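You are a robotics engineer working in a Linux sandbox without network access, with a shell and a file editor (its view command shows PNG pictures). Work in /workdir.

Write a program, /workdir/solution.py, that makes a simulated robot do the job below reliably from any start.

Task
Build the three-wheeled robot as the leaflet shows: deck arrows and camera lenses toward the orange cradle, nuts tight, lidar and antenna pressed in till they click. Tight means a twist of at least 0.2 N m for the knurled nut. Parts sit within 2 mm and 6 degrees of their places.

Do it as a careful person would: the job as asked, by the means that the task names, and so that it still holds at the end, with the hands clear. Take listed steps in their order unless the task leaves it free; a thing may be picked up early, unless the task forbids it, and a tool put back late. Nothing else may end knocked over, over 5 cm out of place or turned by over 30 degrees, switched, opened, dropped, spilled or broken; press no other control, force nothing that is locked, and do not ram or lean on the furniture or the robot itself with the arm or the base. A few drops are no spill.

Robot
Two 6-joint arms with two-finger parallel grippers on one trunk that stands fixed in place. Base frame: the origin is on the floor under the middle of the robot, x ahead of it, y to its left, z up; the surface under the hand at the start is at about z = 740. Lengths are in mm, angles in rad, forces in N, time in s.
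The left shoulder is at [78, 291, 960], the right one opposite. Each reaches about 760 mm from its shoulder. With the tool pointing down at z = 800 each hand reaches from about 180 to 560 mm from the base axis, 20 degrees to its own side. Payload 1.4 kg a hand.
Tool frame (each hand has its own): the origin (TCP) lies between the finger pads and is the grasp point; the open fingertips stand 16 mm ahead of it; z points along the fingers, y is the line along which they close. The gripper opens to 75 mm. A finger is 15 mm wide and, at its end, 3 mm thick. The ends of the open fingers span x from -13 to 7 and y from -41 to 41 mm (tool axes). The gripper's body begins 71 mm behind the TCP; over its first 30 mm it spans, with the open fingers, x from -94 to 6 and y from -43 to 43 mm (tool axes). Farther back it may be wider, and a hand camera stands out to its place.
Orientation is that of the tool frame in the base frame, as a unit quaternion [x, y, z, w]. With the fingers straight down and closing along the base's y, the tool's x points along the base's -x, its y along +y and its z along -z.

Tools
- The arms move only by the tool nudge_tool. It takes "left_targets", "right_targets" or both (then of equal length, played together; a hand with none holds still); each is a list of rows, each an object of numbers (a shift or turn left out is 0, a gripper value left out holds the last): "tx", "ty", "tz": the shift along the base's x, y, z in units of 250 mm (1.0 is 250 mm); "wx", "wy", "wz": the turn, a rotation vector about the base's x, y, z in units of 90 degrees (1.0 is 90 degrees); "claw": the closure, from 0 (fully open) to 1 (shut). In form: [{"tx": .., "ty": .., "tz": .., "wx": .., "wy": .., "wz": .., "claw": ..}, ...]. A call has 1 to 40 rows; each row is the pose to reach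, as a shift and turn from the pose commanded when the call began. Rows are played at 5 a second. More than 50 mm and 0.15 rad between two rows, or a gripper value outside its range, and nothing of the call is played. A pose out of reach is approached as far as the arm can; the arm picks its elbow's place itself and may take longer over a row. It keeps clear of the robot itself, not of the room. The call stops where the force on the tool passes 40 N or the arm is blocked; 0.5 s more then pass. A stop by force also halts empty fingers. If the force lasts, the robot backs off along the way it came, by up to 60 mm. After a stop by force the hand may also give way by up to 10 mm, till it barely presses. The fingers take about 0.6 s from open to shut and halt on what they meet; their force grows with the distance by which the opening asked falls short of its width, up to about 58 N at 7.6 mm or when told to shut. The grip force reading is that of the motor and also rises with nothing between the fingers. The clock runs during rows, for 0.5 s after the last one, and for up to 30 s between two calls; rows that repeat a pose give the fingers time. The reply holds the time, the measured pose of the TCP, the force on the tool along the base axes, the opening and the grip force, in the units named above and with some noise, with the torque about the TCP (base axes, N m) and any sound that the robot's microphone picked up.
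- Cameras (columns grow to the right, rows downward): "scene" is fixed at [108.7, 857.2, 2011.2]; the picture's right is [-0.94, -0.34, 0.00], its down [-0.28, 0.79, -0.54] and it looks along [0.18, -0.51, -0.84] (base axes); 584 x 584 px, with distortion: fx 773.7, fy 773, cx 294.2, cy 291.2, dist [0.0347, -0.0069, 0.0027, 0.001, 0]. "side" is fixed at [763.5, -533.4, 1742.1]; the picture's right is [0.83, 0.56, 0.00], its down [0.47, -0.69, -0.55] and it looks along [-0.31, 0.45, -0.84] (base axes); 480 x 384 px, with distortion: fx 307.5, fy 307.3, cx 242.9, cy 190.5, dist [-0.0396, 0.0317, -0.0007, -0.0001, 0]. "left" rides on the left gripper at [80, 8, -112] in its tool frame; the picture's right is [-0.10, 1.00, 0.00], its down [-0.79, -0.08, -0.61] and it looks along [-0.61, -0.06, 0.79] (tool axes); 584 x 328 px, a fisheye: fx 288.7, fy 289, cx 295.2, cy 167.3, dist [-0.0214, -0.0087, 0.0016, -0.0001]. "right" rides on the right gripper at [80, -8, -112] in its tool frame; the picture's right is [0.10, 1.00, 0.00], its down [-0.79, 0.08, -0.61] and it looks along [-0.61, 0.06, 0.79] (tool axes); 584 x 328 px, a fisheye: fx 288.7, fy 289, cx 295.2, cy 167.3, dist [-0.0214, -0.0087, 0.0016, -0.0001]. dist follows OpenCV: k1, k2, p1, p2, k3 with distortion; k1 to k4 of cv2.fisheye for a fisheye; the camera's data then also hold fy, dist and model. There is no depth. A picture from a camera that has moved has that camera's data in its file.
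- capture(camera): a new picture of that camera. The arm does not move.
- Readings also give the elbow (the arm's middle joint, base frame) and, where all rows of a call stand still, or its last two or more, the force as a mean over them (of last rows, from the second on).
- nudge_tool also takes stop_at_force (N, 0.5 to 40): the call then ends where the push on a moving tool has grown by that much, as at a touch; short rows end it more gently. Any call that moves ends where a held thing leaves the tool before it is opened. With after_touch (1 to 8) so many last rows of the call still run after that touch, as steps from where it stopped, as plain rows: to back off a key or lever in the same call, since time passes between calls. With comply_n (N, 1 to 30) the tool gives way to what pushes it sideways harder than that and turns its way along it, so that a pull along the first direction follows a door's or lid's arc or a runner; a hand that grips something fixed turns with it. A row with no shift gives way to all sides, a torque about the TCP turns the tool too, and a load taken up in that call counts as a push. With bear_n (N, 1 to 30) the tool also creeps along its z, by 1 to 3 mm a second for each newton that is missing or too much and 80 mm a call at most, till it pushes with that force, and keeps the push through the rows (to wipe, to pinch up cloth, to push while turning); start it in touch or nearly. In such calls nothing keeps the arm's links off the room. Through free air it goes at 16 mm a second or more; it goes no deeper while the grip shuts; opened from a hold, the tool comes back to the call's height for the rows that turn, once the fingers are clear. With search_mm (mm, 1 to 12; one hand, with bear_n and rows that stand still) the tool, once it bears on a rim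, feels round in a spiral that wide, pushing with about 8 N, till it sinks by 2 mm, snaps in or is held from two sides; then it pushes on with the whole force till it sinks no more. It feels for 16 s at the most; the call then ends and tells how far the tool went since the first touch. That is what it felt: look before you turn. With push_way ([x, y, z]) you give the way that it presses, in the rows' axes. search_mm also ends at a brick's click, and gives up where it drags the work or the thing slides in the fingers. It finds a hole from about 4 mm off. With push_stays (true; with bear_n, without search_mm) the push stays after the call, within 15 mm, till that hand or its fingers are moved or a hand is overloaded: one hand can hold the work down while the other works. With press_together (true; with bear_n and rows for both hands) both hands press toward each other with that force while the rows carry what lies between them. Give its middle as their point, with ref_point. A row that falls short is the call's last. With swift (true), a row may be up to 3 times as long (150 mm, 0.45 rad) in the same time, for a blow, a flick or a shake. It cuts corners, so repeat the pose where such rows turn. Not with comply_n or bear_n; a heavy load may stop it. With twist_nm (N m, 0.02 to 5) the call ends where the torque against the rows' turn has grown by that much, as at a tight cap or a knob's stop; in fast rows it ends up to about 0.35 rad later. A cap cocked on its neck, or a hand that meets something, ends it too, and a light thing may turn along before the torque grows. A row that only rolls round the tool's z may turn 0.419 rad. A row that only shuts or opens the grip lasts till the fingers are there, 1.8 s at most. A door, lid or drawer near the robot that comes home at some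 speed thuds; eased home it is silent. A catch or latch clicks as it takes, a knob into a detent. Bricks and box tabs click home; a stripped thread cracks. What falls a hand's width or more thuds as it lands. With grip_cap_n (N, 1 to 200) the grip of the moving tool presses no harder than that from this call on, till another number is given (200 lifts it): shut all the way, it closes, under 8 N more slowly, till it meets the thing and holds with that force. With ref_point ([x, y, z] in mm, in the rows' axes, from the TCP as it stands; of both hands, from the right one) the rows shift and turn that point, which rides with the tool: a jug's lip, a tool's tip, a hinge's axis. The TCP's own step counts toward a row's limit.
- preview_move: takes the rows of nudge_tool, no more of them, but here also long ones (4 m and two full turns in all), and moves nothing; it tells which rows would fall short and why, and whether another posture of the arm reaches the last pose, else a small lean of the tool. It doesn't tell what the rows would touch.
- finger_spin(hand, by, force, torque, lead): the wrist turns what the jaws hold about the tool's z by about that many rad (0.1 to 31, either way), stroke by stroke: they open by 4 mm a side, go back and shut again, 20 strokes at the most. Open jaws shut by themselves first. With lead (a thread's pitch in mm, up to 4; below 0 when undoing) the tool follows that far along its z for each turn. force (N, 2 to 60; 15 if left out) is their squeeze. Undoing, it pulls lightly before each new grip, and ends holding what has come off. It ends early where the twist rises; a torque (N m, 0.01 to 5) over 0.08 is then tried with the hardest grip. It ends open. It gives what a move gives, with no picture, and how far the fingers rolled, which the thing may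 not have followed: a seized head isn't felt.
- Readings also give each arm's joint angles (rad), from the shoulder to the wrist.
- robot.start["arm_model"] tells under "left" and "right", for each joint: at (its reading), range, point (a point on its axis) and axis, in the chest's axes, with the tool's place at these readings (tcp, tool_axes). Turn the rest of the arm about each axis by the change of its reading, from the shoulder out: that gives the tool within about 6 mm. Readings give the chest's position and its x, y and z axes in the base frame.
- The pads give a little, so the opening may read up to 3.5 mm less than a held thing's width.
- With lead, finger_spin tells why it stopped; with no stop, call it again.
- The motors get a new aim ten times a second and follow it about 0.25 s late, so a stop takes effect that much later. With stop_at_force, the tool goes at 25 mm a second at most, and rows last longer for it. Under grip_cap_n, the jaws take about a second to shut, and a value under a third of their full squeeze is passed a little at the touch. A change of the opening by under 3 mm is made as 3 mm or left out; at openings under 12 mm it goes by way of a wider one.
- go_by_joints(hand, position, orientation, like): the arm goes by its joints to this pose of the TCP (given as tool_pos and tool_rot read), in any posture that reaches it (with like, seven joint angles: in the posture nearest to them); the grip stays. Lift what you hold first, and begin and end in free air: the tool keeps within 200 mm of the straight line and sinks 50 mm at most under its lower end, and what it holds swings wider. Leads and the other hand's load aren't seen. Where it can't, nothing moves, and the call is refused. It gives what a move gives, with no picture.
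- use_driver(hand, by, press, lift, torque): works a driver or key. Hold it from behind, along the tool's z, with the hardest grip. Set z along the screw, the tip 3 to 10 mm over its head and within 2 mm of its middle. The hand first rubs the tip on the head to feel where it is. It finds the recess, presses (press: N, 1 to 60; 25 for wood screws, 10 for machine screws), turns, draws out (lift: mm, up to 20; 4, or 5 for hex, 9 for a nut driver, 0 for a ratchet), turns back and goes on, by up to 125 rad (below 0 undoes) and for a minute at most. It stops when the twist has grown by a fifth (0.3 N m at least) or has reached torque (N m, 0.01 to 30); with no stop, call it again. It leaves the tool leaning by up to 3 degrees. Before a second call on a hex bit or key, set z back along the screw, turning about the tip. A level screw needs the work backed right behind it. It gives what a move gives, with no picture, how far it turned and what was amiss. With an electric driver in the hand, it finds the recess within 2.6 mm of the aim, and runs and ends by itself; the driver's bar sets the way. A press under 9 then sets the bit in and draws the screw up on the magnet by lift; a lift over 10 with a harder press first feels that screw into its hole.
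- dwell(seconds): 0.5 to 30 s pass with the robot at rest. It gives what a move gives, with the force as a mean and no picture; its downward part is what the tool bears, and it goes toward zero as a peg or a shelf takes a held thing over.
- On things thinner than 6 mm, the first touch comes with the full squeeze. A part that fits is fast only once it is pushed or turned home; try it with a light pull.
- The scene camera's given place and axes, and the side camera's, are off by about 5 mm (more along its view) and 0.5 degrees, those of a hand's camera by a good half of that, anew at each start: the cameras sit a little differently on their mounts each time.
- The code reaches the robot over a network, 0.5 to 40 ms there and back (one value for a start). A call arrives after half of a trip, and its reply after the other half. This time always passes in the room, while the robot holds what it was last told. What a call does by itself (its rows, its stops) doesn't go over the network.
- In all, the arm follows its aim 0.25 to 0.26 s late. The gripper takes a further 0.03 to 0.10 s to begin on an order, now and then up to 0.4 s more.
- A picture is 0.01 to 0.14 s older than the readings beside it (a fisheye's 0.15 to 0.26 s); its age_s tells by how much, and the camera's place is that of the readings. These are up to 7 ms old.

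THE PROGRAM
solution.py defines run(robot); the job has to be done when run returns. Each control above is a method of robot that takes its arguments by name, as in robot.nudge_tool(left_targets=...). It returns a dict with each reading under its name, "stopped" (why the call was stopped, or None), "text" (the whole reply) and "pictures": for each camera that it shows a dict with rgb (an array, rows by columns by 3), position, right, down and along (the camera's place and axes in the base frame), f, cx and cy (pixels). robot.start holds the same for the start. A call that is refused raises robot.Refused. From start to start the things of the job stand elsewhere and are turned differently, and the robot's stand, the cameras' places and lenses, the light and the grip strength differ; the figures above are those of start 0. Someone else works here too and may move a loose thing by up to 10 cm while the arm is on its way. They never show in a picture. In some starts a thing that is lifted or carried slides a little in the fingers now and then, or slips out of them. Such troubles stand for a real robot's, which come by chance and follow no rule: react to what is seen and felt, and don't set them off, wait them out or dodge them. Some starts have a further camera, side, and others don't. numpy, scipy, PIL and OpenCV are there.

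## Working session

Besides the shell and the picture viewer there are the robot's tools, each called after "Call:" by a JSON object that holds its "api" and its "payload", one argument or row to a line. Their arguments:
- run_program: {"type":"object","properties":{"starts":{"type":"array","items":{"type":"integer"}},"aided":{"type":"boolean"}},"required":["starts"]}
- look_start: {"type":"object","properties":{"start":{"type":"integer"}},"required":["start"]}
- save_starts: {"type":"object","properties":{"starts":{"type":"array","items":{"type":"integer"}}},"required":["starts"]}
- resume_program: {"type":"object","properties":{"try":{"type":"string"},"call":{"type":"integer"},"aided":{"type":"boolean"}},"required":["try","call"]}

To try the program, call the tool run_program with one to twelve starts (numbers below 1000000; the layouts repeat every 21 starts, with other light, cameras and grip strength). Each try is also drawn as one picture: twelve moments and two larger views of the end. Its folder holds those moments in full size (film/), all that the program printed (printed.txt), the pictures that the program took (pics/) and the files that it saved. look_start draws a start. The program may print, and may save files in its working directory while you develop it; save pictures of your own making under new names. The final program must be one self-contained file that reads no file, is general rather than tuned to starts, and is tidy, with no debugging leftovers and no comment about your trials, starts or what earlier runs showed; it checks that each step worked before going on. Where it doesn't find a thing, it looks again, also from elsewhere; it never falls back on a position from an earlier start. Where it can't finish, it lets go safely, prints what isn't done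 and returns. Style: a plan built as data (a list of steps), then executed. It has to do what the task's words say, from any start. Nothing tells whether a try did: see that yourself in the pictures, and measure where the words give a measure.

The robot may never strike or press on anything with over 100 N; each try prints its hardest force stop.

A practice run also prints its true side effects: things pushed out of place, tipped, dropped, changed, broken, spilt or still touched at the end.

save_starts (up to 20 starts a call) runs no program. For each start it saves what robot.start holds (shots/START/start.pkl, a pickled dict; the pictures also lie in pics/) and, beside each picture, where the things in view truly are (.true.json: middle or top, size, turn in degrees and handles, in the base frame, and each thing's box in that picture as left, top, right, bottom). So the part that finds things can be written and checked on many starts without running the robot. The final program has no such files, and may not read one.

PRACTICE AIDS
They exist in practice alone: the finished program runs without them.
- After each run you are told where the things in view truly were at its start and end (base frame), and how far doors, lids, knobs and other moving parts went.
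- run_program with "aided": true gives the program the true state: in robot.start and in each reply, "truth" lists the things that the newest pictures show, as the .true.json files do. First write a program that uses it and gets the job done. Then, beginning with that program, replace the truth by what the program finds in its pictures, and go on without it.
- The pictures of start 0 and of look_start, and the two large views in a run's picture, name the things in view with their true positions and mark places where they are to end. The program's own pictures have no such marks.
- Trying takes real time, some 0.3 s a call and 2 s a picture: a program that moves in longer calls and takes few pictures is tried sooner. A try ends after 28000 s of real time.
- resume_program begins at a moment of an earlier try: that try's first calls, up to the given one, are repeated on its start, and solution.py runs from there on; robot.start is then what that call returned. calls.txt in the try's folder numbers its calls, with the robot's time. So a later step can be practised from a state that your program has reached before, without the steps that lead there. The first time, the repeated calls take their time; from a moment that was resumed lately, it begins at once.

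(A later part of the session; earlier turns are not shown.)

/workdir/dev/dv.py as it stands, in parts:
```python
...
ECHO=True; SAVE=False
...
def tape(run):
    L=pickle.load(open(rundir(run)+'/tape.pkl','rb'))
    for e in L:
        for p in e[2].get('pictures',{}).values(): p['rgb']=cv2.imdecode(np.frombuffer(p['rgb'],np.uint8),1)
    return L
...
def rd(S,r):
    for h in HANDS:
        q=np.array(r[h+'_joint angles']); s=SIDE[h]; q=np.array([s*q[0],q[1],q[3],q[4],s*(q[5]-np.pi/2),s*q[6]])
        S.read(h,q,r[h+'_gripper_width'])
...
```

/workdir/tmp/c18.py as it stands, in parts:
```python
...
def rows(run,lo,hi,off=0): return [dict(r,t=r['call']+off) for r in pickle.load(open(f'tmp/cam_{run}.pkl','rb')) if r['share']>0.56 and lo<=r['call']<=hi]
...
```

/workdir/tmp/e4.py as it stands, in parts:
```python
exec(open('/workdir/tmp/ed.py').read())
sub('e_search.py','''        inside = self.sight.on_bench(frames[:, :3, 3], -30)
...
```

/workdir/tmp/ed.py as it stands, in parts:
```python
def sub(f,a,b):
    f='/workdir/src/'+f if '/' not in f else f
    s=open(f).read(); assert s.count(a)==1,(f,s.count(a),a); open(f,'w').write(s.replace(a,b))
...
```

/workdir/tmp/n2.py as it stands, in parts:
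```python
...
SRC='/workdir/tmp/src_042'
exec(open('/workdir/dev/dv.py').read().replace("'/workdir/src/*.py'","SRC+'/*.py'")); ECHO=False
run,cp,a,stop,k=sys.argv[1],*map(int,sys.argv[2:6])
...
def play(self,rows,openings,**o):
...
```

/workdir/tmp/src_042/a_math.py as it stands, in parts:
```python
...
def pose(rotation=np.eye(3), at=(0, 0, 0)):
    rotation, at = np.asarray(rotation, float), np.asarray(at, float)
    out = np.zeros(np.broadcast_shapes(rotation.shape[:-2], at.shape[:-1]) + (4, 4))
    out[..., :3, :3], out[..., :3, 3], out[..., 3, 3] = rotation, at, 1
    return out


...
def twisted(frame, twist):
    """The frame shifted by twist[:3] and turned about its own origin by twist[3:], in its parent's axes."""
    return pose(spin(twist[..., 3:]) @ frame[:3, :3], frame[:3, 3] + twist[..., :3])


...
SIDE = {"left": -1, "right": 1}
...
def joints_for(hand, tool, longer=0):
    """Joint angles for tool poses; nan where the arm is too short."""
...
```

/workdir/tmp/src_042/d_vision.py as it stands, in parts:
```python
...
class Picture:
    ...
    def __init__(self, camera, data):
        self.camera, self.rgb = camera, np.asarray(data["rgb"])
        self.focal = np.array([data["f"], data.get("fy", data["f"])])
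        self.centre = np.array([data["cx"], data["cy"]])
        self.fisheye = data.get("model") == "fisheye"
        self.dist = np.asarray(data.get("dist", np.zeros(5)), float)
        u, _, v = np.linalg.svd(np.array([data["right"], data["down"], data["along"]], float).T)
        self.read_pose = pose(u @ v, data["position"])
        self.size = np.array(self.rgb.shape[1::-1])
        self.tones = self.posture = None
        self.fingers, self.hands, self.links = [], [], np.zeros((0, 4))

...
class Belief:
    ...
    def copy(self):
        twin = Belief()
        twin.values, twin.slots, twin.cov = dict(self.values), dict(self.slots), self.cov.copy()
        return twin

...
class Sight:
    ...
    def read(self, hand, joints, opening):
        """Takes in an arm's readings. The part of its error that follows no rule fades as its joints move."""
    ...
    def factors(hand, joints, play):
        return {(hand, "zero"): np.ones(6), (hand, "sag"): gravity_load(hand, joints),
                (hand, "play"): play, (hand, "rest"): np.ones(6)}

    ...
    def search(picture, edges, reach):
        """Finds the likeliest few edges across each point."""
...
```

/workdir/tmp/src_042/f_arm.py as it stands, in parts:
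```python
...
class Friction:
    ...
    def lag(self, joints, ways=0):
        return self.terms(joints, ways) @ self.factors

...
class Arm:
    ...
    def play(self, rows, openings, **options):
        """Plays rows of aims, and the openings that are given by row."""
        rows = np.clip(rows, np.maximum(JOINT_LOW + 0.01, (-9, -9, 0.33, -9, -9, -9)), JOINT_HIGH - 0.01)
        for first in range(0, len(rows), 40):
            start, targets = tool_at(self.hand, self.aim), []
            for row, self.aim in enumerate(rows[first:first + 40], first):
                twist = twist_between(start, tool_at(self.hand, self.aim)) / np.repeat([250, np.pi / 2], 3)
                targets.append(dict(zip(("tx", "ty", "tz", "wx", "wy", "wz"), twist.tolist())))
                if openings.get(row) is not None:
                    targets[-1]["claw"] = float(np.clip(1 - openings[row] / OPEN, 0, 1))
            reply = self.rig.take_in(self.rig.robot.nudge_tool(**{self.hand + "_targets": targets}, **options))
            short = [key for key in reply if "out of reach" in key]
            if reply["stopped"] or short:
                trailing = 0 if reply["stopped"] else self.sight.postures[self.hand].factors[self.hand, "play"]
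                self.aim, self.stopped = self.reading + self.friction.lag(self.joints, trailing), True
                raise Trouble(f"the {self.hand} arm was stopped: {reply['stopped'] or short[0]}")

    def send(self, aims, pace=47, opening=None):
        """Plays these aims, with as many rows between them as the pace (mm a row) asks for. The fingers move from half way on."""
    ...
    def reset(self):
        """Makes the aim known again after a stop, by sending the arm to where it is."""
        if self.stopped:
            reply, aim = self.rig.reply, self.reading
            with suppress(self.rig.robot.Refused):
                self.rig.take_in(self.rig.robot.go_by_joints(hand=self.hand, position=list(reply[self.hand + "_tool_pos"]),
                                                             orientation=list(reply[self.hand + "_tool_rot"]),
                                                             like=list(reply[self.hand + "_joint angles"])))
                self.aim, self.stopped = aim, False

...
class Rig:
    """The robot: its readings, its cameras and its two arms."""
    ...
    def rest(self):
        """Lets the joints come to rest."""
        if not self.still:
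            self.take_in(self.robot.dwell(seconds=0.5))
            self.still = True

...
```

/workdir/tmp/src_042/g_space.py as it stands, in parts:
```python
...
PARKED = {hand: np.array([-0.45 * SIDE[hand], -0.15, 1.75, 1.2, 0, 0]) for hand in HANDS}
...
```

```bash
cd /workdir; cat > tmp/n7.py <<'EOF'
# n7.py RUN hand a b : integrate the commanded pose of a hand from the tape; print command - reading twist after each of its calls
exec(open('/workdir/dev/dv.py').read()); ECHO=False
run,h=sys.argv[1:3]; a,b=int(sys.argv[3]),int(sys.argv[4]); L=tape(run)
P=lambda r: pose(Rotation.from_quat(r[h+'_tool_rot']).as_matrix(), r[h+'_tool_pos'])
def q6(r,h):
    q=np.array(r[h+'_joint angles']); s=SIDE[h]; return np.array([s*q[0],q[1],q[3],q[4],s*(q[5]-np.pi/2),s*q[6]])
cmd=None
for i,(n,kw,r,_) in enumerate(L):
    if not isinstance(r,dict) or h+'_tool_pos' not in r: continue
    if cmd is None: cmd=P(r)
    mine=n=='nudge_tool' and h+'_targets' in kw
    if mine:
        t=kw[h+'_targets'][-1]; cmd=twisted(cmd,np.array([t[k] for k in 'tx ty tz wx wy wz'.split()])*np.repeat([250,np.pi/2],3))
    if mine and r['stopped']: cmd=P(r)
    if n=='go_by_joints' and kw['hand']==h: cmd=pose(Rotation.from_quat(kw['orientation']).as_matrix(),kw['position'])
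    if a<=i<=b and (mine or r.get('stopped') or n=='go_by_joints'):
        print(i,n,kw.get('hand',''),'MINE' if mine else '',np.degrees(joints_for(h,cmd)-q6(r,h)).round(2),np.degrees(q6(r,h)).round(1),str(r.get('stopped'))[:60])
EOF
python tmp/n7.py 042_253 right 560 1000 | cut -c1-200
```

```text
562 nudge_tool  MINE [ 0.43  0.99  1.26 -1.49 -0.99 -1.06] [-24.4  27.7 118.3   2.1  -5.4 -12.9] None
565 nudge_tool  MINE [ 0.32  0.87  0.8   0.98 -0.47 -0.69] [-24.3  27.8 118.8   2.7  -5.9 -14.1] None
566 nudge_tool  MINE [-0.48  0.86  0.8  -1.48 -0.59  0.71] [-24.6  27.8 118.8   1.7  -5.8 -13.6] None
567 nudge_tool  MINE [-0.38  1.09  1.29 -1.74 -0.73 -0.81] [-24.7  33.7 119.7  -5.1  -6.2 -13.9] None
568 nudge_tool  MINE [-0.08 -0.17 -0.19  0.14 -0.21 -0.01] [-24.7  33.7 119.8  -5.4  -6.1 -13.9] None
569 nudge_tool  MINE [-0.19 -0.17 -0.19  0.14 -0.32 -0.01] [-24.6  33.7 119.8  -5.4  -6.  -13.9] None
570 nudge_tool  MINE [-0.19 -1.81 -0.82  0.41 -0.32 -0.01] [-24.6  26.8 117.4   4.4  -6.  -13.9] None
574 nudge_tool  MINE [-0.35  0.9   0.28 -0.86  0.61  0.68] [ 30.6  36.9  74.8  39.4  -8.2 -16.9] None
578 nudge_tool  MINE [-0.45 -1.79  0.96 -1.4  -0.85 -1.03] [ 29.6  31.8  85.1  29.7  -8.6 -17.5] None
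582 nudge_tool  MINE [-0.33  0.99  1.57 -1.71 -0.84  0.93] [ 29.5  32.4  85.5  27.8  -9.  -17.4] None
583 nudge_tool  MINE [ 0.5   1.69 -0.55  1.2  -0.04  0.07] [ 29.8  32.8  85.5  27.7  -9.  -17.5] None
584 nudge_tool  MINE [-0.51  1.41 -0.4   1.09  0.36  0.07] [ 29.3  33.2  85.2  27.8  -9.4 -17.5] None
585 nudge_tool  MINE [ 0.63  1.83 -0.54  1.09  0.3   0.07] [ 29.8  33.1  85.2  27.8  -9.3 -17.5] None
586 nudge_tool  MINE [-0.75  1.33 -0.51  1.2   0.36  0.07] [ 29.3  33.6  85.   27.7  -9.4 -17.5] None
587 nudge_tool  MINE [ 0.38  1.86 -1.37  3.95  1.34 -0.69] [ 29.8  38.   78.6  34.2  -9.1 -17.7] None
588 nudge_tool  MINE [ 0.26  1.69  1.66  0.72  0.99 -0.96] [ 29.9  39.   80.   32.   -8.9 -17.7] None
589 nudge_tool  MINE [-0.33  1.69  1.33  1.01  0.97 -0.85] [ 29.6  40.5  82.9  27.6  -8.9 -17.8] None
590 nudge_tool  MINE [ 0.23  2.23  2.29 -0.59  0.82  0.72] [ 30.   41.9  84.2  25.   -8.7 -17.4] None
591 nudge_tool  MINE [ 0.07 -0.31 -0.03 -0.19  0.05 -0.  ] [ 29.9  41.9  84.1  24.9  -8.9 -17.4] None
592 nudge_tool  MINE [ 0.19 -0.31 -0.03 -0.19  0.11 -0.  ] [ 29.8  41.9  84.1  24.9  -9.  -17.4] None
593 nudge_tool  MINE [-0.31 -1.72 -1.12  0.77 -0.84 -0.67] [ 29.4  36.9  73.5  40.5  -9.3 -17.9] None
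597 nudge_tool  MINE [ 0.34  1.15  0.93 -1.21  0.26  0.47] [  8.   45.1  85.3  18.6 -12.4 -22.4] None
600 nudge_tool  MINE [ 0.44  1.28  0.96 -0.93 -1.01 -0.71] [  8.2  47.9  86.7  14.4 -13.1 -22.9] None
603 nudge_tool  MINE [ 0.5   1.39  0.98 -1.36 -0.88  0.85] [  8.2  50.   87.3  11.9 -13.2 -22.7] None
604 nudge_tool  MINE [ 0.1  -0.29 -0.04 -0.02 -0.17  0.01] [  8.1  50.   87.2  11.8 -13.2 -22.7] None
605 nudge_tool  MINE [ 0.1  -0.29 -0.04 -0.02 -0.29  0.01] [  8.1  50.   87.2  11.8 -13.1 -22.7] None
606 nudge_tool  MINE [ 0.11 -2.58 -1.23 -0.14 -0.32  0.08] [  8.   45.3  84.8  19.8 -13.1 -22.8] None
610 nudge_tool  MINE [-0.05 -2.23 -0.18 -1.61  0.84  0.97] [35.8 49.  57.  40.5  3.1 -0.9] None
614 nudge_tool  MINE [-0.22 -2.51  0.25  0.1  -0.69  0.92] [34.6 48.6 58.6 40.8  2.2 -0.8] None
618 nudge_tool  MINE [ 0.26  1.38 -2.18 -1.73  0.65  0.84] [35.  49.3 57.5 40.1  2.4 -0.7] None
619 nudge_tool  MINE [ 0.5   1.44 -0.79  0.2  -0.03  0.24] [35.1 49.8 57.4 40.1  2.3 -0.9] None
620 nudge_tool  MINE [-0.54  1.65 -0.83  0.09 -0.14  0.13] [34.8 49.8 57.3 40.2  2.4 -0.8] None
621 nudge_tool  MINE [ 0.56  1.81 -0.95  0.09 -0.2   0.13] [35.2 49.8 57.3 40.2  2.5 -0.8] None
622 nudge_tool  MINE [-0.47  1.81 -1.06  0.2  -0.31  0.13] [34.5 49.9 57.3 40.1  2.6 -0.8] None
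623 nudge_tool  MINE [ 0.82  1.41 -0.16 -0.09 -0.31  0.13] [35.  50.4 56.3 40.4  2.6 -0.8] None
624 nudge_tool  MINE [-0.46  1.69 -0.34 -0.08 -0.43 -1.54] [34.6 50.5 56.3 40.4  2.7 -1.4] None
625 nudge_tool  MINE [ 0.79  1.5   0.02 -0.33 -0.43  1.85] [35.  50.7 55.8 40.6  2.7 -0.3] None
626 nudge_tool  MINE [-0.92  1.74 -0.14 -0.21 -0.54  1.16] [34.5 50.7 55.8 40.5  2.8  0.4] None
627 nudge_tool  MINE [ 0.74  1.63 -0.34 -0.08 -0.31 -1.31] [35.6 50.8 55.8 40.4  2.6 -1.6] None
628 nudge_tool  MINE [-0.66  1.64 -0.39 -0.08 -0.03 -0.79] [34.7 50.9 55.7 40.4  2.3 -2.1] None
629 nudge_tool  MINE [ 0.72  1.71 -0.42  0.02 -0.2   2.14] [35.  50.9 55.6 40.3  2.5 -0.6] None
630 nudge_tool  MINE [-0.88  1.73 -0.59  0.02 -0.43  1.05] [34.5 50.9 55.6 40.3  2.7  0.5] None
634 nudge_tool  MINE [-0.2  -2.69 -1.31 -0.03 -0.21  0.64] [33.8 50.8 54.2 41.5  2.5  0.9] None
638 nudge_tool  MINE [ 0.31 -2.7   0.47 -1.74 -0.93 -0.78] [35.  48.7 57.8 40.9  2.1 -0.9] None
642 nudge_tool  MINE [ 0.13  1.19 -2.05 -1.49 -0.69  0.83] [35.2 49.7 57.  40.2  1.8 -0.7] None
643 nudge_tool  MINE [-0.41  1.07 -1.82 -1.42 -0.58  0.83] [34.9 49.8 56.8 40.1  1.7 -0.7] None
644 nudge_tool  MINE [ 0.35  1.53 -0.75  0.26 -0.25  0.12] [35.2 50.1 56.8 40.1  1.8 -0.8] None
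645 nudge_tool  MINE [-0.62  1.01 -0.75  0.15 -0.25  0.12] [34.8 50.7 56.8 40.2  1.8 -0.8] None
646 nudge_tool  MINE [ 0.35 -2.6   1.18 -2.61  0.65 -0.87] [35.3 50.2 61.  35.1  2.9 -1. ] None
647 nudge_tool  MINE [ 0.09 -1.08 -0.17 -1.13 -0.05  0.02] [35.2 50.4 60.8 35.2  2.8 -1. ] None
648 nudge_tool  MINE [ 0.09 -0.96 -0.17 -1.13 -0.05 -0.04] [35.2 50.3 60.8 35.2  2.8 -0.9] None
649 nudge_tool  MINE [ 0.03 -1.92 -1.96  1.44 -0.09 -0.03] [35.2 49.3 56.2 40.8  2.8 -1. ] None
653 nudge_tool  MINE [-0.47 -0.89  1.01  1.12 -0.92 -0.8 ] [-25.8  -8.9  99.6  73.5   0.7  -5.2] None
669 nudge_tool  MINE [-0.19  0.64 -0.31 -1.26 -1.3   0.92] [ 16.6  48.   48.3  62.6 -33.5   1.6] None
688 nudge_tool  MINE [-0.53 -0.99  1.47  0.51  0.95 -0.8 ] [-25.8  -9.1  99.   75.1   0.6  -5.6] None
797 nudge_tool   [-0.18 -0.48  0.39  0.23  0.43 -0.52] [-26.1  -9.6 100.1  75.4   1.1  -5.9] stopped in row 4 (left hand): the held thing left the tool; 
798 go_by_joints left  [-0.18 -0.48  0.39  0.23  0.43 -0.52] [-26.1  -9.6 100.1  75.4   1.1  -5.9] None
837 nudge_tool  MINE [ 0.17 -0.43  2.77 -1.76 -1.09 -1.06] [-16.7  34.7 111.   31.7 -51.5 -84.7] None
840 nudge_tool  MINE [-0.37  0.11  2.58 -2.04  1.29 -1.24] [-17.   38.6 111.4  27.8 -51.2 -85.4] None
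843 nudge_tool  MINE [-0.66  0.23  2.23 -0.71 -1.01 -0.92] [-17.1  38.5 111.7  31.3 -51.9 -87.4] None
844 nudge_tool  MINE [-0.52  0.22  2.22 -2.15 -0.9  -0.58] [-17.3  38.5 111.7  30.7 -52.  -87.7] None
845 nudge_tool  MINE [-0.39  0.1   2.22 -2.17 -0.79  1.04] [-17.5  38.6 111.7  30.7 -52.1 -87.6] None
846 nudge_tool  MINE [-0.44  0.09  2.16 -1.68 -0.79  0.72] [-17.4  38.6 111.8  30.1 -52.1 -87.2] None
847 nudge_tool  MINE [ 0.38  0.09  2.27 -2.5   1.33  0.98] [-17.   41.9 111.6  25.3 -51.2 -86. ] None
848 nudge_tool  MINE [-0.55  0.16  1.98 -0.47 -1.18 -1.33] [-17.3  41.8 111.9  27.8 -52.1 -87.1] None
849 nudge_tool  MINE [-0.63  0.15  1.97 -1.67 -1.13 -1.19] [-17.3  41.8 111.9  27.  -52.4 -87.3] None
850 nudge_tool  MINE [-0.64  0.14  1.97 -1.65 -0.96 -0.78] [-17.3  41.8 111.9  26.9 -52.6 -87.7] None
851 nudge_tool  MINE [-0.14 -0.2   0.58 -0.26 -0.1  -0.12] [-17.2  41.9 111.1  27.4 -52.6 -87.7] None
852 nudge_tool  MINE [-0.14 -0.2   0.69 -0.54 -0.1  -0.06] [-17.2  41.9 111.   27.7 -52.6 -87.8] None
853 nudge_tool  MINE [-0.26 -2.7   0.56 -0.26 -0.16 -0.07] [-17.1  36.1 108.2  37.  -52.5 -87.8] None
857 nudge_tool  MINE [ 0.52  0.21  1.   -1.86  1.72  0.96] [39.7 41.2 79.5 12.3 -5.1 -9.5] None
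861 nudge_tool  MINE [ 0.45 -2.9   1.84 -2.3   1.14 -0.76] [39.6 36.3 93.2 -3.3 -5.4 -9.8] None
865 nudge_tool  MINE [ 0.41  0.61 -0.3  -0.2   0.1   0.83] [39.6 37.9 90.2 -0.6 -6.6 -9.4] None
866 nudge_tool  MINE [ 0.41  0.49 -0.14 -0.28  1.32 -1.01] [39.6 38.  90.  -0.5 -6.4 -9.6] None
867 nudge_tool  MINE [ 0.41  0.48 -0.14 -0.32  1.43 -0.83] [39.6 38.  90.  -0.5 -6.4 -9.8] None
868 nudge_tool  MINE [ 0.29  0.47 -0.14 -0.35  1.42 -0.83] [39.7 38.  90.  -0.5 -6.4 -9.8] None
869 nudge_tool  MINE [0.37 1.19 0.15 0.91 0.12 0.02] [39.7 38.6 89.3  0.1 -6.6 -9.8] None
870 nudge_tool  MINE [-0.46  1.54  0.34  0.86  1.27  0.02] [39.2 38.8 89.   0.2 -7.7 -9.8] None
871 nudge_tool  MINE [0.8  1.75 0.25 0.91 1.33 0.02] [39.5 38.8 88.9  0.1 -7.8 -9.8] None
872 nudge_tool  MINE [-0.51  1.54  0.33  0.86  1.44  0.02] [38.9 39.  88.7  0.2 -7.9 -9.8] None
873 nudge_tool  MINE [1.02 1.75 0.18 0.86 0.87 0.02] [39.4 39.  88.7  0.2 -7.3 -9.8] None
874 nudge_tool  MINE [-0.64  1.43  0.44  0.86  1.04  0.02] [38.9 39.3 88.3  0.2 -7.5 -9.8] None
878 nudge_tool  MINE [ 0.07 -2.75 -0.23 -0.1   1.31 -0.1 ] [38.4 39.2 86.5  2.1 -7.8 -9.7] None
882 nudge_tool  MINE [ 0.97 -2.76  1.92 -2.51  1.64 -0.79] [38.8 36.5 92.9 -3.6 -7.4 -9.9] None
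886 nudge_tool  MINE [ 0.88  0.51 -0.46  0.26  1.43  0.99] [39.  38.1 90.2 -0.9 -7.3 -9.8] None
887 nudge_tool  MINE [ 0.88  0.51 -0.19 -0.1   0.04 -0.77] [ 39.   38.1  89.9  -0.6 -10.  -11.3] None
888 nudge_tool  MINE [ 0.88  0.51 -0.18 -0.14  1.66 -0.77] [ 39.   38.1  89.9  -0.6  -9.8 -11.3] None
889 nudge_tool  MINE [ 0.88  0.5  -0.07 -0.34  1.5  -0.77] [ 39.   38.1  89.8  -0.4  -9.5 -11.3] None
890 nudge_tool  MINE [0.5  1.17 0.1  1.13 0.13 0.02] [ 38.9  38.8  89.2   0.1  -9.6 -11.3] None
891 nudge_tool  MINE [-0.45  0.81  0.24  1.13  0.41  0.02] [ 38.5  39.7  88.9   0.1  -9.9 -11.3] None
892 nudge_tool  MINE [-0.05 -0.42 -0.25 -0.35 -0.02 -0.1 ] [ 38.5  39.6  89.    0.  -10.  -11.2] None
893 nudge_tool  MINE [-0.05 -0.42 -0.19 -0.35 -0.02 -0.1 ] [ 38.5  39.6  88.9   0.  -10.  -11.2] None
894 nudge_tool  MINE [ 0.11 -2.65 -0.18  0.5  -0.02 -0.14] [ 38.3  37.6  84.9   6.  -10.1 -11.2] None
898 nudge_tool  MINE [-0.75 -0.99  1.3   0.88  1.04 -0.  ] [-25.6  -8.9  99.3  74.1   0.7  -4.2] None
917 nudge_tool   [-0.64 -0.87  0.78  0.76  1.04 -0.  ] [-25.7  -9.   99.8  74.2   0.7  -4.2] stopped in row 6 (left hand): the held thing left the tool; 
918 go_by_joints left  [-0.64 -0.87  0.78  0.76  1.04 -0.  ] [-25.7  -9.   99.8  74.2   0.7  -4.2] None
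970 nudge_tool   [-0.64 -0.76  0.67  0.76  1.04 -0.06] [-25.7  -9.1  99.9  74.2   0.7  -4.1] stopped in row 11 (left hand): the held thing left the tool;
971 go_by_joints left  [-0.64 -0.76  0.67  0.76  1.04 -0.06] [-25.7  -9.1  99.9  74.2   0.7  -4.1] None
985 nudge_tool   [-0.64 -0.76  0.67  0.76  1.04 -0.06] [-25.7  -9.1  99.9  74.2   0.7  -4.1] stopped in row 6 (left hand): the held thing left the tool; 
986 go_by_joints left  [-0.64 -0.76  0.67  0.76  1.04 -0.06] [-25.7  -9.1  99.9  74.2   0.7  -4.1] None
990 nudge_tool  MINE [ 0.52 -0.02  1.21 -1.61  1.06  0.18] [40.1 44.  64.3 29.8 -5.4 -9. ] None
993 nudge_tool  MINE [ 0.55 -0.11  3.51 -1.6   2.75  2.1 ] [40.1 45.4 68.7 24.4 -4.9 -8.8] None
996 nudge_tool  MINE [ 0.55 -0.64  2.29  0.02  2.4   1.98] [40.1 45.9 64.1 29.2 -4.9 -8.8] None
997 nudge_tool  MINE [ 0.55 -0.47  3.16 -0.05  2.27  1.74] [40.1 45.7 64.5 29.3 -4.9 -8.6] None
998 nudge_tool  MINE [ 0.67 -0.53  3.5  -0.07  2.33  1.79] [40.  45.8 64.4 29.3 -5.  -8.6] None
999 nudge_tool  MINE [ 0.67 -0.53  3.29 -0.09  2.19  1.79] [40.  45.8 64.5 29.3 -5.  -8.6] None
1000 nudge_tool  MINE [ 0.59 -2.65  3.63 -1.7   2.41  1.91] [40.1 45.3 70.9 21.4 -4.4 -8.5] None
```

```bash
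cd /workdir; cat dev/m_full.py; cat dev/m_survey.py; cat dev/build.py
```

```text
def dev_main(robot): _final_run(robot)
def dev_main(robot):
    hands = Hands(Eyes(Rig(robot)))
    hands.eyes.calibrate()
    hands.eyes.survey()
    checkpoint(hands.eyes, "surveyed")
    print("missing", hands.eyes.missing())
#!/usr/bin/env python
"""build.py            -> final solution.py (no #dbg lines)
build.py MAIN.py [k=v] -> dev solution.py with tail and dev_main from MAIN.py"""
import sys,glob,re
src="\n\n".join(open(f).read().strip("\n")+"\n" for f in sorted(glob.glob('/workdir/src/*.py')))
if len(sys.argv)<2:
    src="".join(l for l in src.splitlines(True) if not l.rstrip().endswith('#dbg'))
else:
    src+=open('/workdir/dev/tail.py').read()+"\n"+open(sys.argv[1]).read()+"\n"+"".join(a+"\n" for a in sys.argv[2:])
compile(src,'solution.py','exec')
open('/workdir/solution.py','w').write(src); print('built',src.count("\n"),'lines')
```

```bash
cd /workdir; cat > dev/m_stop.py <<'EOF'
def dev_main(robot):
    rig = Rig(robot); L, R = rig.arms["left"], rig.arms["right"]
    def wiggle(tag):
        base = R.aim.copy()
        for s in (-1, 1, -1, 1):
            R.send([base + s * radians(4) * np.array([1, .5, -.5, 1, 1, 1])] * 2, pace=15)
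            rig.still = False; rig.rest()
            print(tag, s, np.degrees(R.aim - R.reading).round(2))
    for arm in (L, R):
        arm.send([PARKED[arm.hand]])
    wiggle("base")
    r0 = R.reading
    L.stopped = True; L.reset()
    print("right moved by go_by_joints", np.degrees(R.reading - r0).round(2))
    wiggle("after go_by_joints")
    r0 = R.reading
    try:
        L.play(np.linspace(L.aim, L.aim + (0.3, 0, 0, 0, 0, 0), 10), {}, stop_at_force=0.5)
    except Trouble as t:
        print(t)
    print("right moved by stop", np.degrees(R.reading - r0).round(2), "lag before", np.degrees(R.aim - r0).round(2))
    print(rig.reply["text"])
    wiggle("after stop")
EOF
python dev/build.py dev/m_stop.py
```

```text
built 2774 lines
```

Call:
{"api": "run_program", "payload": {
  "starts": [0]
}}

```text
start 0: the program ran to its end; ended at 32 s after 28 calls; force stops 0; side effects: none; picture: runs/043_start0/film.png
truly, at the start (base frame, mm): drive unit middle [276.0, 471.0, 761.0], turned 98.0 degrees; drive unit middle [357.0, 483.0, 761.0], turned 94.0 degrees; drive unit middle [256.0, 295.0, 770.0], turned 160.0 degrees; short spacer middle [378.0, -236.0, 755.0], turned -61.0 degrees; short spacer middle [302.0, -84.0, 755.0], turned 15.0 degrees; short spacer middle [389.0, -491.0, 755.0], turned 90.0 degrees; long spacer middle [346.0, -333.0, 765.0], turned -145.0 degrees; long spacer middle [238.0, -258.0, 771.0], turned 46.0 degrees; long spacer middle [293.0, -42.0, 765.0], turned 30.0 degrees; lower deck middle [481.0, 221.0, 760.0], turned -170.0 degrees; upper deck middle [524.0, -273.0, 761.0], turned 4.0 degrees; robot battery middle [495.0, 382.0, 755.0], turned 178.0 degrees; robot computer middle [642.0, 330.0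, 751.0], turned -171.0 degrees; stereo camera middle [333.0, -400.0, 754.0], turned 155.0 degrees; knurled nut middle [495.0, -504.0, 748.0], turned 130.0 degrees; knurled nut middle [331.0, -527.0, 748.0], turned -50.0 degrees
truly, at the end (base frame, mm): drive unit middle [276.0, 471.0, 761.0], turned 98.0 degrees; drive unit middle [357.0, 483.0, 761.0], turned 94.0 degrees; drive unit middle [256.0, 295.0, 770.0], turned 160.0 degrees; short spacer middle [378.0, -236.0, 755.0], turned -61.0 degrees; short spacer middle [302.0, -84.0, 755.0], turned 15.0 degrees; short spacer middle [389.0, -491.0, 755.0], turned 90.0 degrees; long spacer middle [346.0, -333.0, 765.0], turned -145.0 degrees; long spacer middle [238.0, -258.0, 771.0], turned 46.0 degrees; long spacer middle [293.0, -42.0, 765.0], turned 30.0 degrees; lower deck middle [481.0, 221.0, 760.0], turned -170.0 degrees; upper deck middle [524.0, -273.0, 761.0], turned 4.0 degrees; robot battery middle [495.0, 382.0, 755.0], turned 178.0 degrees; robot computer middle [642.0, 330.0, 751.0], turned -171.0 degrees; stereo camera middle [333.0, -400.0, 754.0], turned 155.0 degrees; knurled nut middle [495.0, -504.0, 748.0], turned 130.0 degrees; knurled nut middle [331.0, -527.0, 748.0], turned -50.0 degrees
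base -1 [-0.4  -0.8   0.74 -0.74 -0.58 -0.67]
base 1 [ 0.13  1.02 -1.42  0.74  0.72  0.62]
base -1 [-0.37 -0.61  0.55 -0.62 -0.53 -0.67]
base 1 [ 0.38  0.7  -1.26  0.71  0.73  1.01]
right moved by go_by_joints [ 0.   -0.   -0.01 -0.   -0.    0.  ]
after go_by_joints -1 [-0.41 -0.8   0.59 -0.57 -0.71 -0.91]
after go_by_joints 1 [ 0.31  0.75 -1.13  0.78  0.6   0.73]
after go_by_joints -1 [-0.47 -0.57  0.57 -0.65 -0.69 -0.79]
after go_by_joints 1 [ 0.22  0.71 -1.13  0.7   0.7   0.72]
the left arm was stopped: stopped in row 3 (left hand): the force on the tool changed by as much as was asked; the commanded pose now lies on the row's line, as far along as the tool got
right moved by stop [-0.09 -0.01 -0.    0.01 -0.01 -0.06] lag before [ 0.22  0.71 -1.13  0.7   0.7   0.72]
t: 23.2
left_tool_pos: [296.9, 416.0, 1031.5]
left_tool_rot: [-0.229, 0.96, 0.042, 0.155]
left_force: [-0.1, 0.9, 0.4]
left_ft_torque: [-0.04, -0.01, 0.0]
left_gripper_width: 75.1
left_gripper_force: 0.0
left_joint angles: [-0.449, -0.143, 0.0, 1.747, 1.215, 1.587, 0.017]
left_elbow: [44.0, 292.1, 1221.0]
right_tool_pos: [292.1, -392.1, 1030.3]
right_tool_rot: [0.224, 0.967, -0.073, 0.097]
right_force: [0.0, -1.0, -0.4]
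right_ft_torque: [0.0, 0.04, 0.02]
right_gripper_width: 75.1
right_gripper_force: 0.0
right_joint angles: [-0.316, -0.093, 0.0, 1.7, 1.328, 1.698, 0.126]
right_elbow: [55.9, -298.9, 1223.1]
left joints allow a turn about the tool's z of: [2.094, -2.094]
chest position: [-0.1, 0.1, 960.0]
chest axes: [[1.0, 0.0, 0.0], [0.0, 1.0, 0.0], [0.0, 0.0, 1.0]]
stopped in row 3 (left hand): the force on the tool changed by as much as was asked; the commanded pose now lies on the row's line, as far along as the tool got
after stop -1 [-0.06 -0.38 -0.1  -0.36  0.09 -0.13]
after stop 1 [ 0.6   1.72 -2.5   1.56  1.38  1.8 ]
after stop -1 [-0.09 -0.4  -0.21 -0.06  0.09 -0.  ]
after stop 1 [ 0.31  1.19 -1.93  1.45  1.28  1.51]
calls 28 pics 0 real 18s in calls 18s
```

```bash
cd /workdir; cat > tmp/e1.py <<'EOF'
exec(open('/workdir/tmp/ed.py').read())
sub('f_arm','''            if reply["stopped"] or short:
                trailing = 0 if reply["stopped"] else self.sight.postures[self.hand].factors[self.hand, "play"]
                self.aim, self.stopped = self.reading + self.friction.lag(self.joints, trailing), True
''','''            if reply["stopped"] or short:
                trailing = 0 if reply["stopped"] else self.sight.postures[self.hand].factors[self.hand, "play"]
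                other = self.rig.other(self)
                self.aim, self.stopped = self.reading + self.friction.lag(self.joints, trailing), True
                other.aim, other.stopped = other.reading if reply["stopped"] else other.aim, True
''')
sub('f_arm','''"""Plays rows of aims, and the openings that are given by row."""''','''"""Plays rows of aims, and the openings that are given by row. A stop puts the aims of both arms where these are."""''')
EOF
cat tmp/ed.py; python tmp/e1.py
cat > tmp/n8.py <<'EOF'
import re,glob,numpy as np
for f in sorted(glob.glob('/workdir/runs/042_start*/notes.txt')):
    cur=None; rows=[]
    def flush():
        if cur and rows:
            a=np.array([r for r in rows if r[0]<30]); b=np.array([r for r in rows if r[0]>30 and r[4]==0])
            s=lambda m: (f"n{len(m):3d} x {m[:,1].mean():5.1f}±{m[:,1].std():3.1f} y {m[:,2].mean():5.1f}±{m[:,2].std():3.1f} z {m[:,3].mean():5.1f}±{m[:,3].std():3.1f}" if len(m) else '-')
            print(f[-13:-10],cur[:70],'| grip',s(a),'| open',s(b),end='')
    for l in open(f):
        if '] stroke' in l:
            flush(); print(); cur=re.sub(r'\s+',' ',l.split('] stroke')[1]); rows=[]
        elif '  swing' in l and '  rub' not in l:
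            m=re.search(r'swing (\S+) h (\S+) M \(.*\) (\S+) \S+ lag .* off \[(.*)\]',l)
            rows.append([float(m[3]),*map(float,m[4].split()),float(m[1])])
        elif 'TROUBLE' in l and cur:
            flush(); print(' **',l.split('TROUBLE')[1].strip()[-95:-45] if 'held thing' in l else l.split('TROUBLE')[1].strip()[:40],end=''); rows=[]
        elif '=== STEP' in l:
            flush(); cur=None; rows=[]
    flush()
EOF
python tmp/n8.py | cut -c1-230
```

```text
def sub(f,a,b):
    f='/workdir/src/'+f if '/' not in f else f
    s=open(f).read(); assert s.count(a)==1,(f,s.count(a),a); open(f,'w').write(s.replace(a,b))
def between(f,a,b,new):
    f='/workdir/src/'+f if '/' not in f else f
    s=open(f).read(); i=s.index(a); j=s.index(b,i) if b else len(s); open(f,'w').write(s[:i]+new+s[j:])

253  left 75.00 lowest -0.48 lean 45.00 [ 0. 0. 11.5] ((-33.00 60.00 45.00 | grip n 41 x  -1.0±3.0 y   3.3±2.2 z  -0.2±0.7 | open n 36 x   1.8±0.6 y  -1.2±0.8 z   1.5±1.0 **  in row 4 (left hand): the held thing left the too
 ** the nut is not on its stud
253  left 75.00 lowest 2.37 lean 45.00 [ 0. -0. 8.] ((-32.00 61.00 45.00 4 | grip n  3 x  -0.4±0.7 y  -0.2±0.1 z   1.7±0.8 | open -
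253  left 150.00 lowest 3.50 lean 45.00 [ 3.75 0. 11.75] ((-36.00 47.00 66 | grip n  3 x   5.2±1.0 y  -1.1±0.1 z   3.9±1.1 | open n  4 x   3.2±0.9 y  -1.9±0.4 z   3.1±1.5 **  in row 6 (left hand): the held thing left the too
253  left 150.00 lowest 3.50 lean 37.50 [ 3.23 -0. 12.2 ] ((-33.00 47.00 6 | grip n 15 x   4.5±0.8 y  -1.7±0.2 z   2.6±0.6 | open n 16 x   2.6±0.9 y  -1.1±0.8 z   1.9±0.9 ** in row 11 (left hand): the held thing left the too
253  left 120.00 lowest 3.50 lean 37.50 [ 3.23 -0. 12.2 ] ((-33.00 48.00 6 | grip - | open n  1 x   1.0±0.0 y  -0.7±0.0 z   0.5±0.0 **  in row 6 (left hand): the held thing left the too
 ** the fingers do not get down beside the n
 ** the fingers do not get down beside the n
 ** the fingers do not get down beside the n
256  right 135.00 lowest 0.43 lean 45.00 [ 0. -0. 11.5] ((15.00 56.00 51.0 | grip n 35 x  -2.4±1.3 y   1.6±0.4 z  -0.0±0.6 | open n 24 x  -0.3±0.7 y  -1.3±0.8 z  -0.1±0.5
256  right 165.00 lowest 3.50 lean 30.00 [ 2.65 -0. 9.09] ((30.00 52.00 53 | grip n  5 x   5.2±0.9 y  -0.0±0.4 z  -0.5±0.8 | open n  6 x   6.5±1.0 y   0.4±0.2 z   0.1±0.8 ** n row 12 (right hand): the held thing left the too
256  right 165.00 lowest 3.50 lean 30.00 [ 2.65 -0. 9.09] ((30.00 52.00 53 | grip n  2 x   7.5±0.9 y  -0.2±0.1 z  -0.2±0.4 | open n  3 x   8.0±0.2 y  -0.8±0.3 z  -0.3±0.1 ** n row 12 (right hand): the held thing left the too
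 ** the fingers do not get down beside the n
256  right 75.00 lowest 0.50 lean 30.00 [ 2.65 -0. 9.09] ((32.00 36.00 83. | grip n 14 x   0.9±1.2 y   0.5±0.2 z  -0.3±0.8 | open n 12 x   0.8±0.4 y  -1.6±0.6 z   0.2±0.3
256  right 210.00 lowest 3.50 lean 0.00 [0. 0. 9.8] ((29.00 37.00 80.00 65 | grip n 15 x  -3.2±2.3 y   0.5±0.6 z  -0.6±0.7 | open n 11 x  -4.3±0.3 y   0.5±0.4 z   0.3±0.5
261  left 45.00 lowest -0.48 lean 45.00 [ 0. 0. 11.5] ((-29.00 62.00 43.00 | grip n 59 x  -0.1±0.7 y   0.5±0.2 z   0.7±1.0 | open n 48 x   0.8±0.7 y  -2.3±0.5 z   1.6±1.0
261  left 135.00 lowest 3.50 lean 45.00 [ 3.75 0. 11.75] ((-34.00 54.00 52 | grip n 26 x  -0.1±1.0 y   1.0±0.3 z   1.6±0.9 | open n 20 x   1.5±0.6 y  -2.5±0.6 z   1.9±1.0 **  in row 4 (left hand): the held thing left the too
 ** the fingers do not get down beside the n
261  left 120.00 lowest 3.50 lean 45.00 [ 3.75 0. 11.75] ((-33.00 43.00 74 | grip n  5 x  -4.0±0.7 y   0.1±0.5 z   1.9±0.7 | open n  2 x  -0.4±0.5 y  -3.2±0.0 z   6.2±0.4 **  in row 4 (left hand): the held thing left the too
 ** the fingers do not get down beside the n
261  left 75.00 lowest 3.50 lean 45.00 [ 3.75 0. 11.75] ((-33.00 43.00 74. | grip n  5 x  -3.1±1.2 y   0.9±0.1 z   2.0±0.2 | open -
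261  left 105.00 lowest 1.93 lean 45.00 [ 3.75 -0. 11.75] ((-42.00 55.00 5 | grip n  5 x  -2.2±0.2 y   0.1±0.2 z   3.3±1.4 | open n  6 x   0.8±0.8 y  -3.0±2.4 z   5.7±3.4 ** the fingers catch on something beside th
261  right 105.00 lowest 3.50 lean 45.00 [ 3.75 -0. 11.75] ((21.00 50.00 6 | grip n 30 x   1.0±1.5 y   0.4±0.4 z   0.7±1.0 | open n 23 x   2.6±0.4 y  -3.1±0.6 z   0.5±0.7 ** in row 1 (right hand): the held thing left the too
261  left 105.00 lowest 1.94 lean 45.00 [ 3.75 -0. 11.75] ((-42.00 55.00 5 | grip n  1 x  -2.1±0.0 y   0.8±0.0 z  -2.2±0.0 | open - **  in row 3 (left hand): the held thing left the too
261  right 75.00 lowest 3.50 lean 45.00 [ 3.75 0. 11.75] ((23.00 44.00 75. | grip n  1 x   3.5±0.0 y   0.7±0.0 z  -1.4±0.0 | open - ** in row 3 (right hand): the held thing left the too
261  left 75.00 lowest 2.05 lean 45.00 [ 0. 0. 11.5] ((-40.00 47.00 70.00  | grip n 41 x   3.7±0.7 y   1.3±0.2 z   0.1±0.6 | open n 18 x   5.1±0.6 y   0.8±0.7 z   1.0±0.6
262  left 75.00 lowest -0.47 lean 45.00 [ 0. 0. 11.5] ((-28.00 51.00 61.00 | grip n 46 x  -1.4±1.9 y   0.4±2.3 z   1.0±1.2 | open n 34 x  -0.0±0.8 y  -1.3±0.9 z   1.4±0.7
262  left 165.00 lowest 3.50 lean 30.00 [2.65 0. 9.09] ((-26.00 48.00 59.0 | grip n  1 x   6.4±0.0 y  -4.1±0.0 z   0.3±0.0 | open n  2 x   3.5±1.6 y   0.8±0.3 z   0.3±1.5 ** in row 12 (left hand): the held thing left the too
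262  left 165.00 lowest 3.50 lean 30.00 [2.65 0. 9.09] ((-26.00 49.00 59.0 | grip n  1 x   9.3±0.0 y  -4.1±0.0 z   1.7±0.0 | open n  2 x   4.3±0.9 y   0.4±0.6 z   1.5±1.6 ** in row 11 (left hand): the held thing left the too
262  left 120.00 lowest 3.50 lean 37.50 [3.23 0. 8.7 ] ((-28.00 49.00 60.0 | grip n  3 x   5.6±0.2 y   2.8±0.1 z   0.4±0.9 | open n  4 x   5.4±0.3 y   0.3±0.8 z   0.7±0.7 **  in row 6 (left hand): the held thing left the too
262  left 75.00 lowest 2.76 lean 45.00 [3.75 0. 8.25] ((-31.00 50.00 61.00 | grip n  3 x   4.2±2.1 y   2.1±0.2 z  -0.1±1.3 | open n  4 x   3.2±3.1 y  -4.5±7.2 z   3.4±5.7 ** the fingers catch on something beside th
262  left 75.00 lowest 3.50 lean 37.50 [ 3.23 0. 12.2 ] ((-29.00 49.00 60. | grip n  1 x   4.8±0.0 y   2.1±0.0 z  -1.4±0.0 | open n  2 x   4.0±0.8 y  -6.5±7.2 z   5.6±6.1 ** the fingers catch on something beside th
262  left 75.00 lowest 2.49 lean 45.00 [ 3.75 0. 11.75] ((-31.00 50.00 60. | grip n  3 x   3.9±0.9 y   2.1±0.1 z   1.1±0.7 | open n  4 x   5.0±0.9 y  -1.2±0.6 z   1.5±1.3 **  in row 7 (left hand): the held thing left the too
265  left 105.00 lowest -0.11 lean 45.00 [ 0. -0. 11.5] ((-30.00 58.00 48. | grip n 34 x   1.5±0.7 y   0.9±0.2 z   0.2±0.5 | open n 24 x   2.2±0.4 y  -0.7±0.7 z   0.1±0.5
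 ** the nut is not on its stud
265  left 165.00 lowest 3.50 lean 37.50 [3.23 0. 8.7 ] ((-29.00 46.00 65.0 | grip - | open n  1 x   8.0±0.0 y  -0.5±0.0 z   0.2±0.0 **  in row 6 (left hand): the held thing left the too
265  left 120.00 lowest 3.50 lean 30.00 [2.65 0. 9.09] ((-26.00 46.00 64.0 | grip n 22 x   5.4±0.9 y   0.4±0.2 z   0.7±1.0 | open n 18 x   4.1±0.7 y  -0.5±0.6 z   0.6±0.6 **  in row 4 (left hand): the held thing left the too
265  left 75.00 lowest 2.34 lean 45.00 [ 3.75 0. 11.75] ((-32.00 48.00 65. | grip n  1 x   1.4±0.0 y   0.4±0.0 z   1.1±0.0 | open n  1 x   3.8±0.0 y -15.0±0.0 z   9.3±0.0 ** the fingers catch on something beside th
265  left 75.00 lowest 0.19 lean 22.50 [ 2.03 -0. 9.4 ] ((-23.00 51.00 56. | grip n  5 x   2.1±0.8 y  -0.0±0.2 z   0.2±0.3 | open -
265  left 135.00 lowest 3.50 lean 45.00 [ 3.75 0. 11.75] ((-42.00 47.00 67 | grip n 34 x   1.2±0.8 y   1.0±0.3 z   1.0±1.0 | open n 24 x   1.6±0.7 y  -1.4±0.7 z   0.7±0.8 **  in row 4 (left hand): the held thing left the too
265  left 120.00 lowest 3.50 lean 37.50 [ 3.23 0. 12.2 ] ((-40.00 49.00 60 | grip n  5 x   1.3±1.3 y   0.7±0.2 z   0.6±0.5 | open -
269  left 150.00 lowest -0.14 lean 30.00 [ 2.65 -0. 9.09] ((-32.00 50.00 5 | grip n 28 x   1.2±1.1 y   1.4±0.3 z   0.8±0.7 | open n 17 x   3.0±0.7 y  -1.3±0.7 z   1.2±0.7
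269  left 210.00 lowest 3.50 lean 0.00 [0. 0. 9.8] ((-20.00 24.00 98.00 59 | grip n 18 x   0.9±0.7 y   0.8±0.5 z   0.5±0.5 | open n 11 x  -0.9±0.6 y   0.3±0.6 z   1.3±0.6
269  left 210.00 lowest 3.50 lean 7.50 [-0. -0. 11.5] ((-37.00 40.00 72.00 | grip n 16 x  -1.5±1.4 y  -0.6±0.3 z   0.3±0.4 | open n 11 x  -1.2±0.6 y   1.7±0.8 z   0.5±0.5
271  left 180.00 lowest 0.33 lean 22.50 [2.03 0. 9.4 ] ((-32.00 54.00 48.0 | grip - | open n  1 x   9.0±0.0 y  -2.2±0.0 z   1.7±0.0 **  in row 6 (left hand): the held thing left the too
271  left 165.00 lowest 0.30 lean 22.50 [2.03 0. 9.4 ] ((-32.00 54.00 49.0 | grip n  1 x   7.7±0.0 y  -0.2±0.0 z  -0.4±0.0 | open n  2 x   7.8±0.5 y  -1.3±1.5 z   1.6±1.6 **  in row 6 (left hand): the held thing left the too
271  left 120.00 lowest 0.28 lean 22.50 [2.03 0. 9.4 ] ((-31.00 45.00 65.0 | grip n 21 x   1.4±1.5 y   0.2±0.2 z   1.1±0.7 | open n 19 x   0.9±0.5 y  -0.2±0.7 z   1.0±0.6
 ** the fingers do not get down beside the n
 ** the fingers do not get down beside the n
271  left 75.00 lowest 0.77 lean 15.00 [1.37 0. 9.62] ((-28.00 25.00 95.00 | grip - | open n  1 x   4.2±0.0 y  -3.3±0.0 z  -9.9±0.0 ** the fingers catch on something beside th
 ** the fingers do not get down beside the n
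272  left 45.00 lowest 0.70 lean 45.00 [ 0. 0. 11.5] ((-29.00 61.00 44.00  | grip n 52 x  -0.9±0.7 y   0.7±0.2 z  -1.7±1.3 | open n 48 x   0.1±0.6 y  -2.0±0.6 z  -0.1±1.1
272  left 135.00 lowest 3.50 lean 45.00 [ 3.75 0. 11.75] ((-34.00 53.00 54 | grip n 20 x   0.5±0.9 y   0.5±0.4 z  -0.7±0.8 | open n 20 x   2.7±0.6 y  -1.0±0.9 z   1.0±0.6 **  in row 3 (left hand): the held thing left the too
272  left 135.00 lowest 3.50 lean 45.00 [ 3.75 0. 11.75] ((-34.00 53.00 54 | grip n  3 x   2.3±1.6 y   0.4±0.8 z   1.6±1.5 | open n  2 x   3.3±1.0 y  -1.3±0.2 z   2.1±0.4 **  in row 4 (left hand): the held thing left the too
272  left 120.00 lowest 3.50 lean 45.00 [ 3.75 0. 11.75] ((-33.00 43.00 74 | grip n  6 x   1.4±0.5 y  -0.3±0.5 z   0.4±0.9 | open n  1 x   2.1±0.0 y  -2.5±0.0 z   2.8±0.0
272  left 105.00 lowest 2.87 lean 45.00 [ 3.75 -0. 11.75] ((-42.00 55.00 5 | grip n 29 x   0.1±1.3 y   1.2±0.4 z   0.3±1.5 | open n 27 x   1.3±0.7 y  -1.8±0.7 z   0.5±0.8 **  in row 1 (left hand): the held thing left the too
272  right 120.00 lowest 3.50 lean 45.00 [ 3.75 -0. 11.75] ((20.00 62.00 4 | grip n  4 x   2.2±1.2 y   2.0±0.3 z  -0.2±1.3 | open -Traceback (most recent call last):
  File "/workdir/tmp/e1.py", line 2, in <module>
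    sub('f_arm','''            if reply["stopped"] or short:
    ~~~^^^^^^^^^^^^^^^^^^^^^^^^^^^^^^^^^^^^^^^^^^^^^^^^^^^^^
                    trailing = 0 if reply["stopped"] else self.sight.postures[self.hand].factors[self.hand, "play"]
                    ^^^^^^^^^^^^^^^^^^^^^^^^^^^^^^^^^^^^^^^^^^^^^^^^^^^^^^^^^^^^^^^^^^^^^^^^^^^^^^^^^^^^^^^^^^^^^^^
    ...<5 lines>...
                    other.aim, other.stopped = other.reading if reply["stopped"] else other.aim, True
                    ^^^^^^^^^^^^^^^^^^^^^^^^^^^^^^^^^^^^^^^^^^^^^^^^^^^^^^^^^^^^^^^^^^^^^^^^^^^^^^^^^
    ''')
    ^^^^
  File "<string>", line 3, in sub
FileNotFoundError: [Errno 2] No such file or directory: '/workdir/src/f_arm'
```

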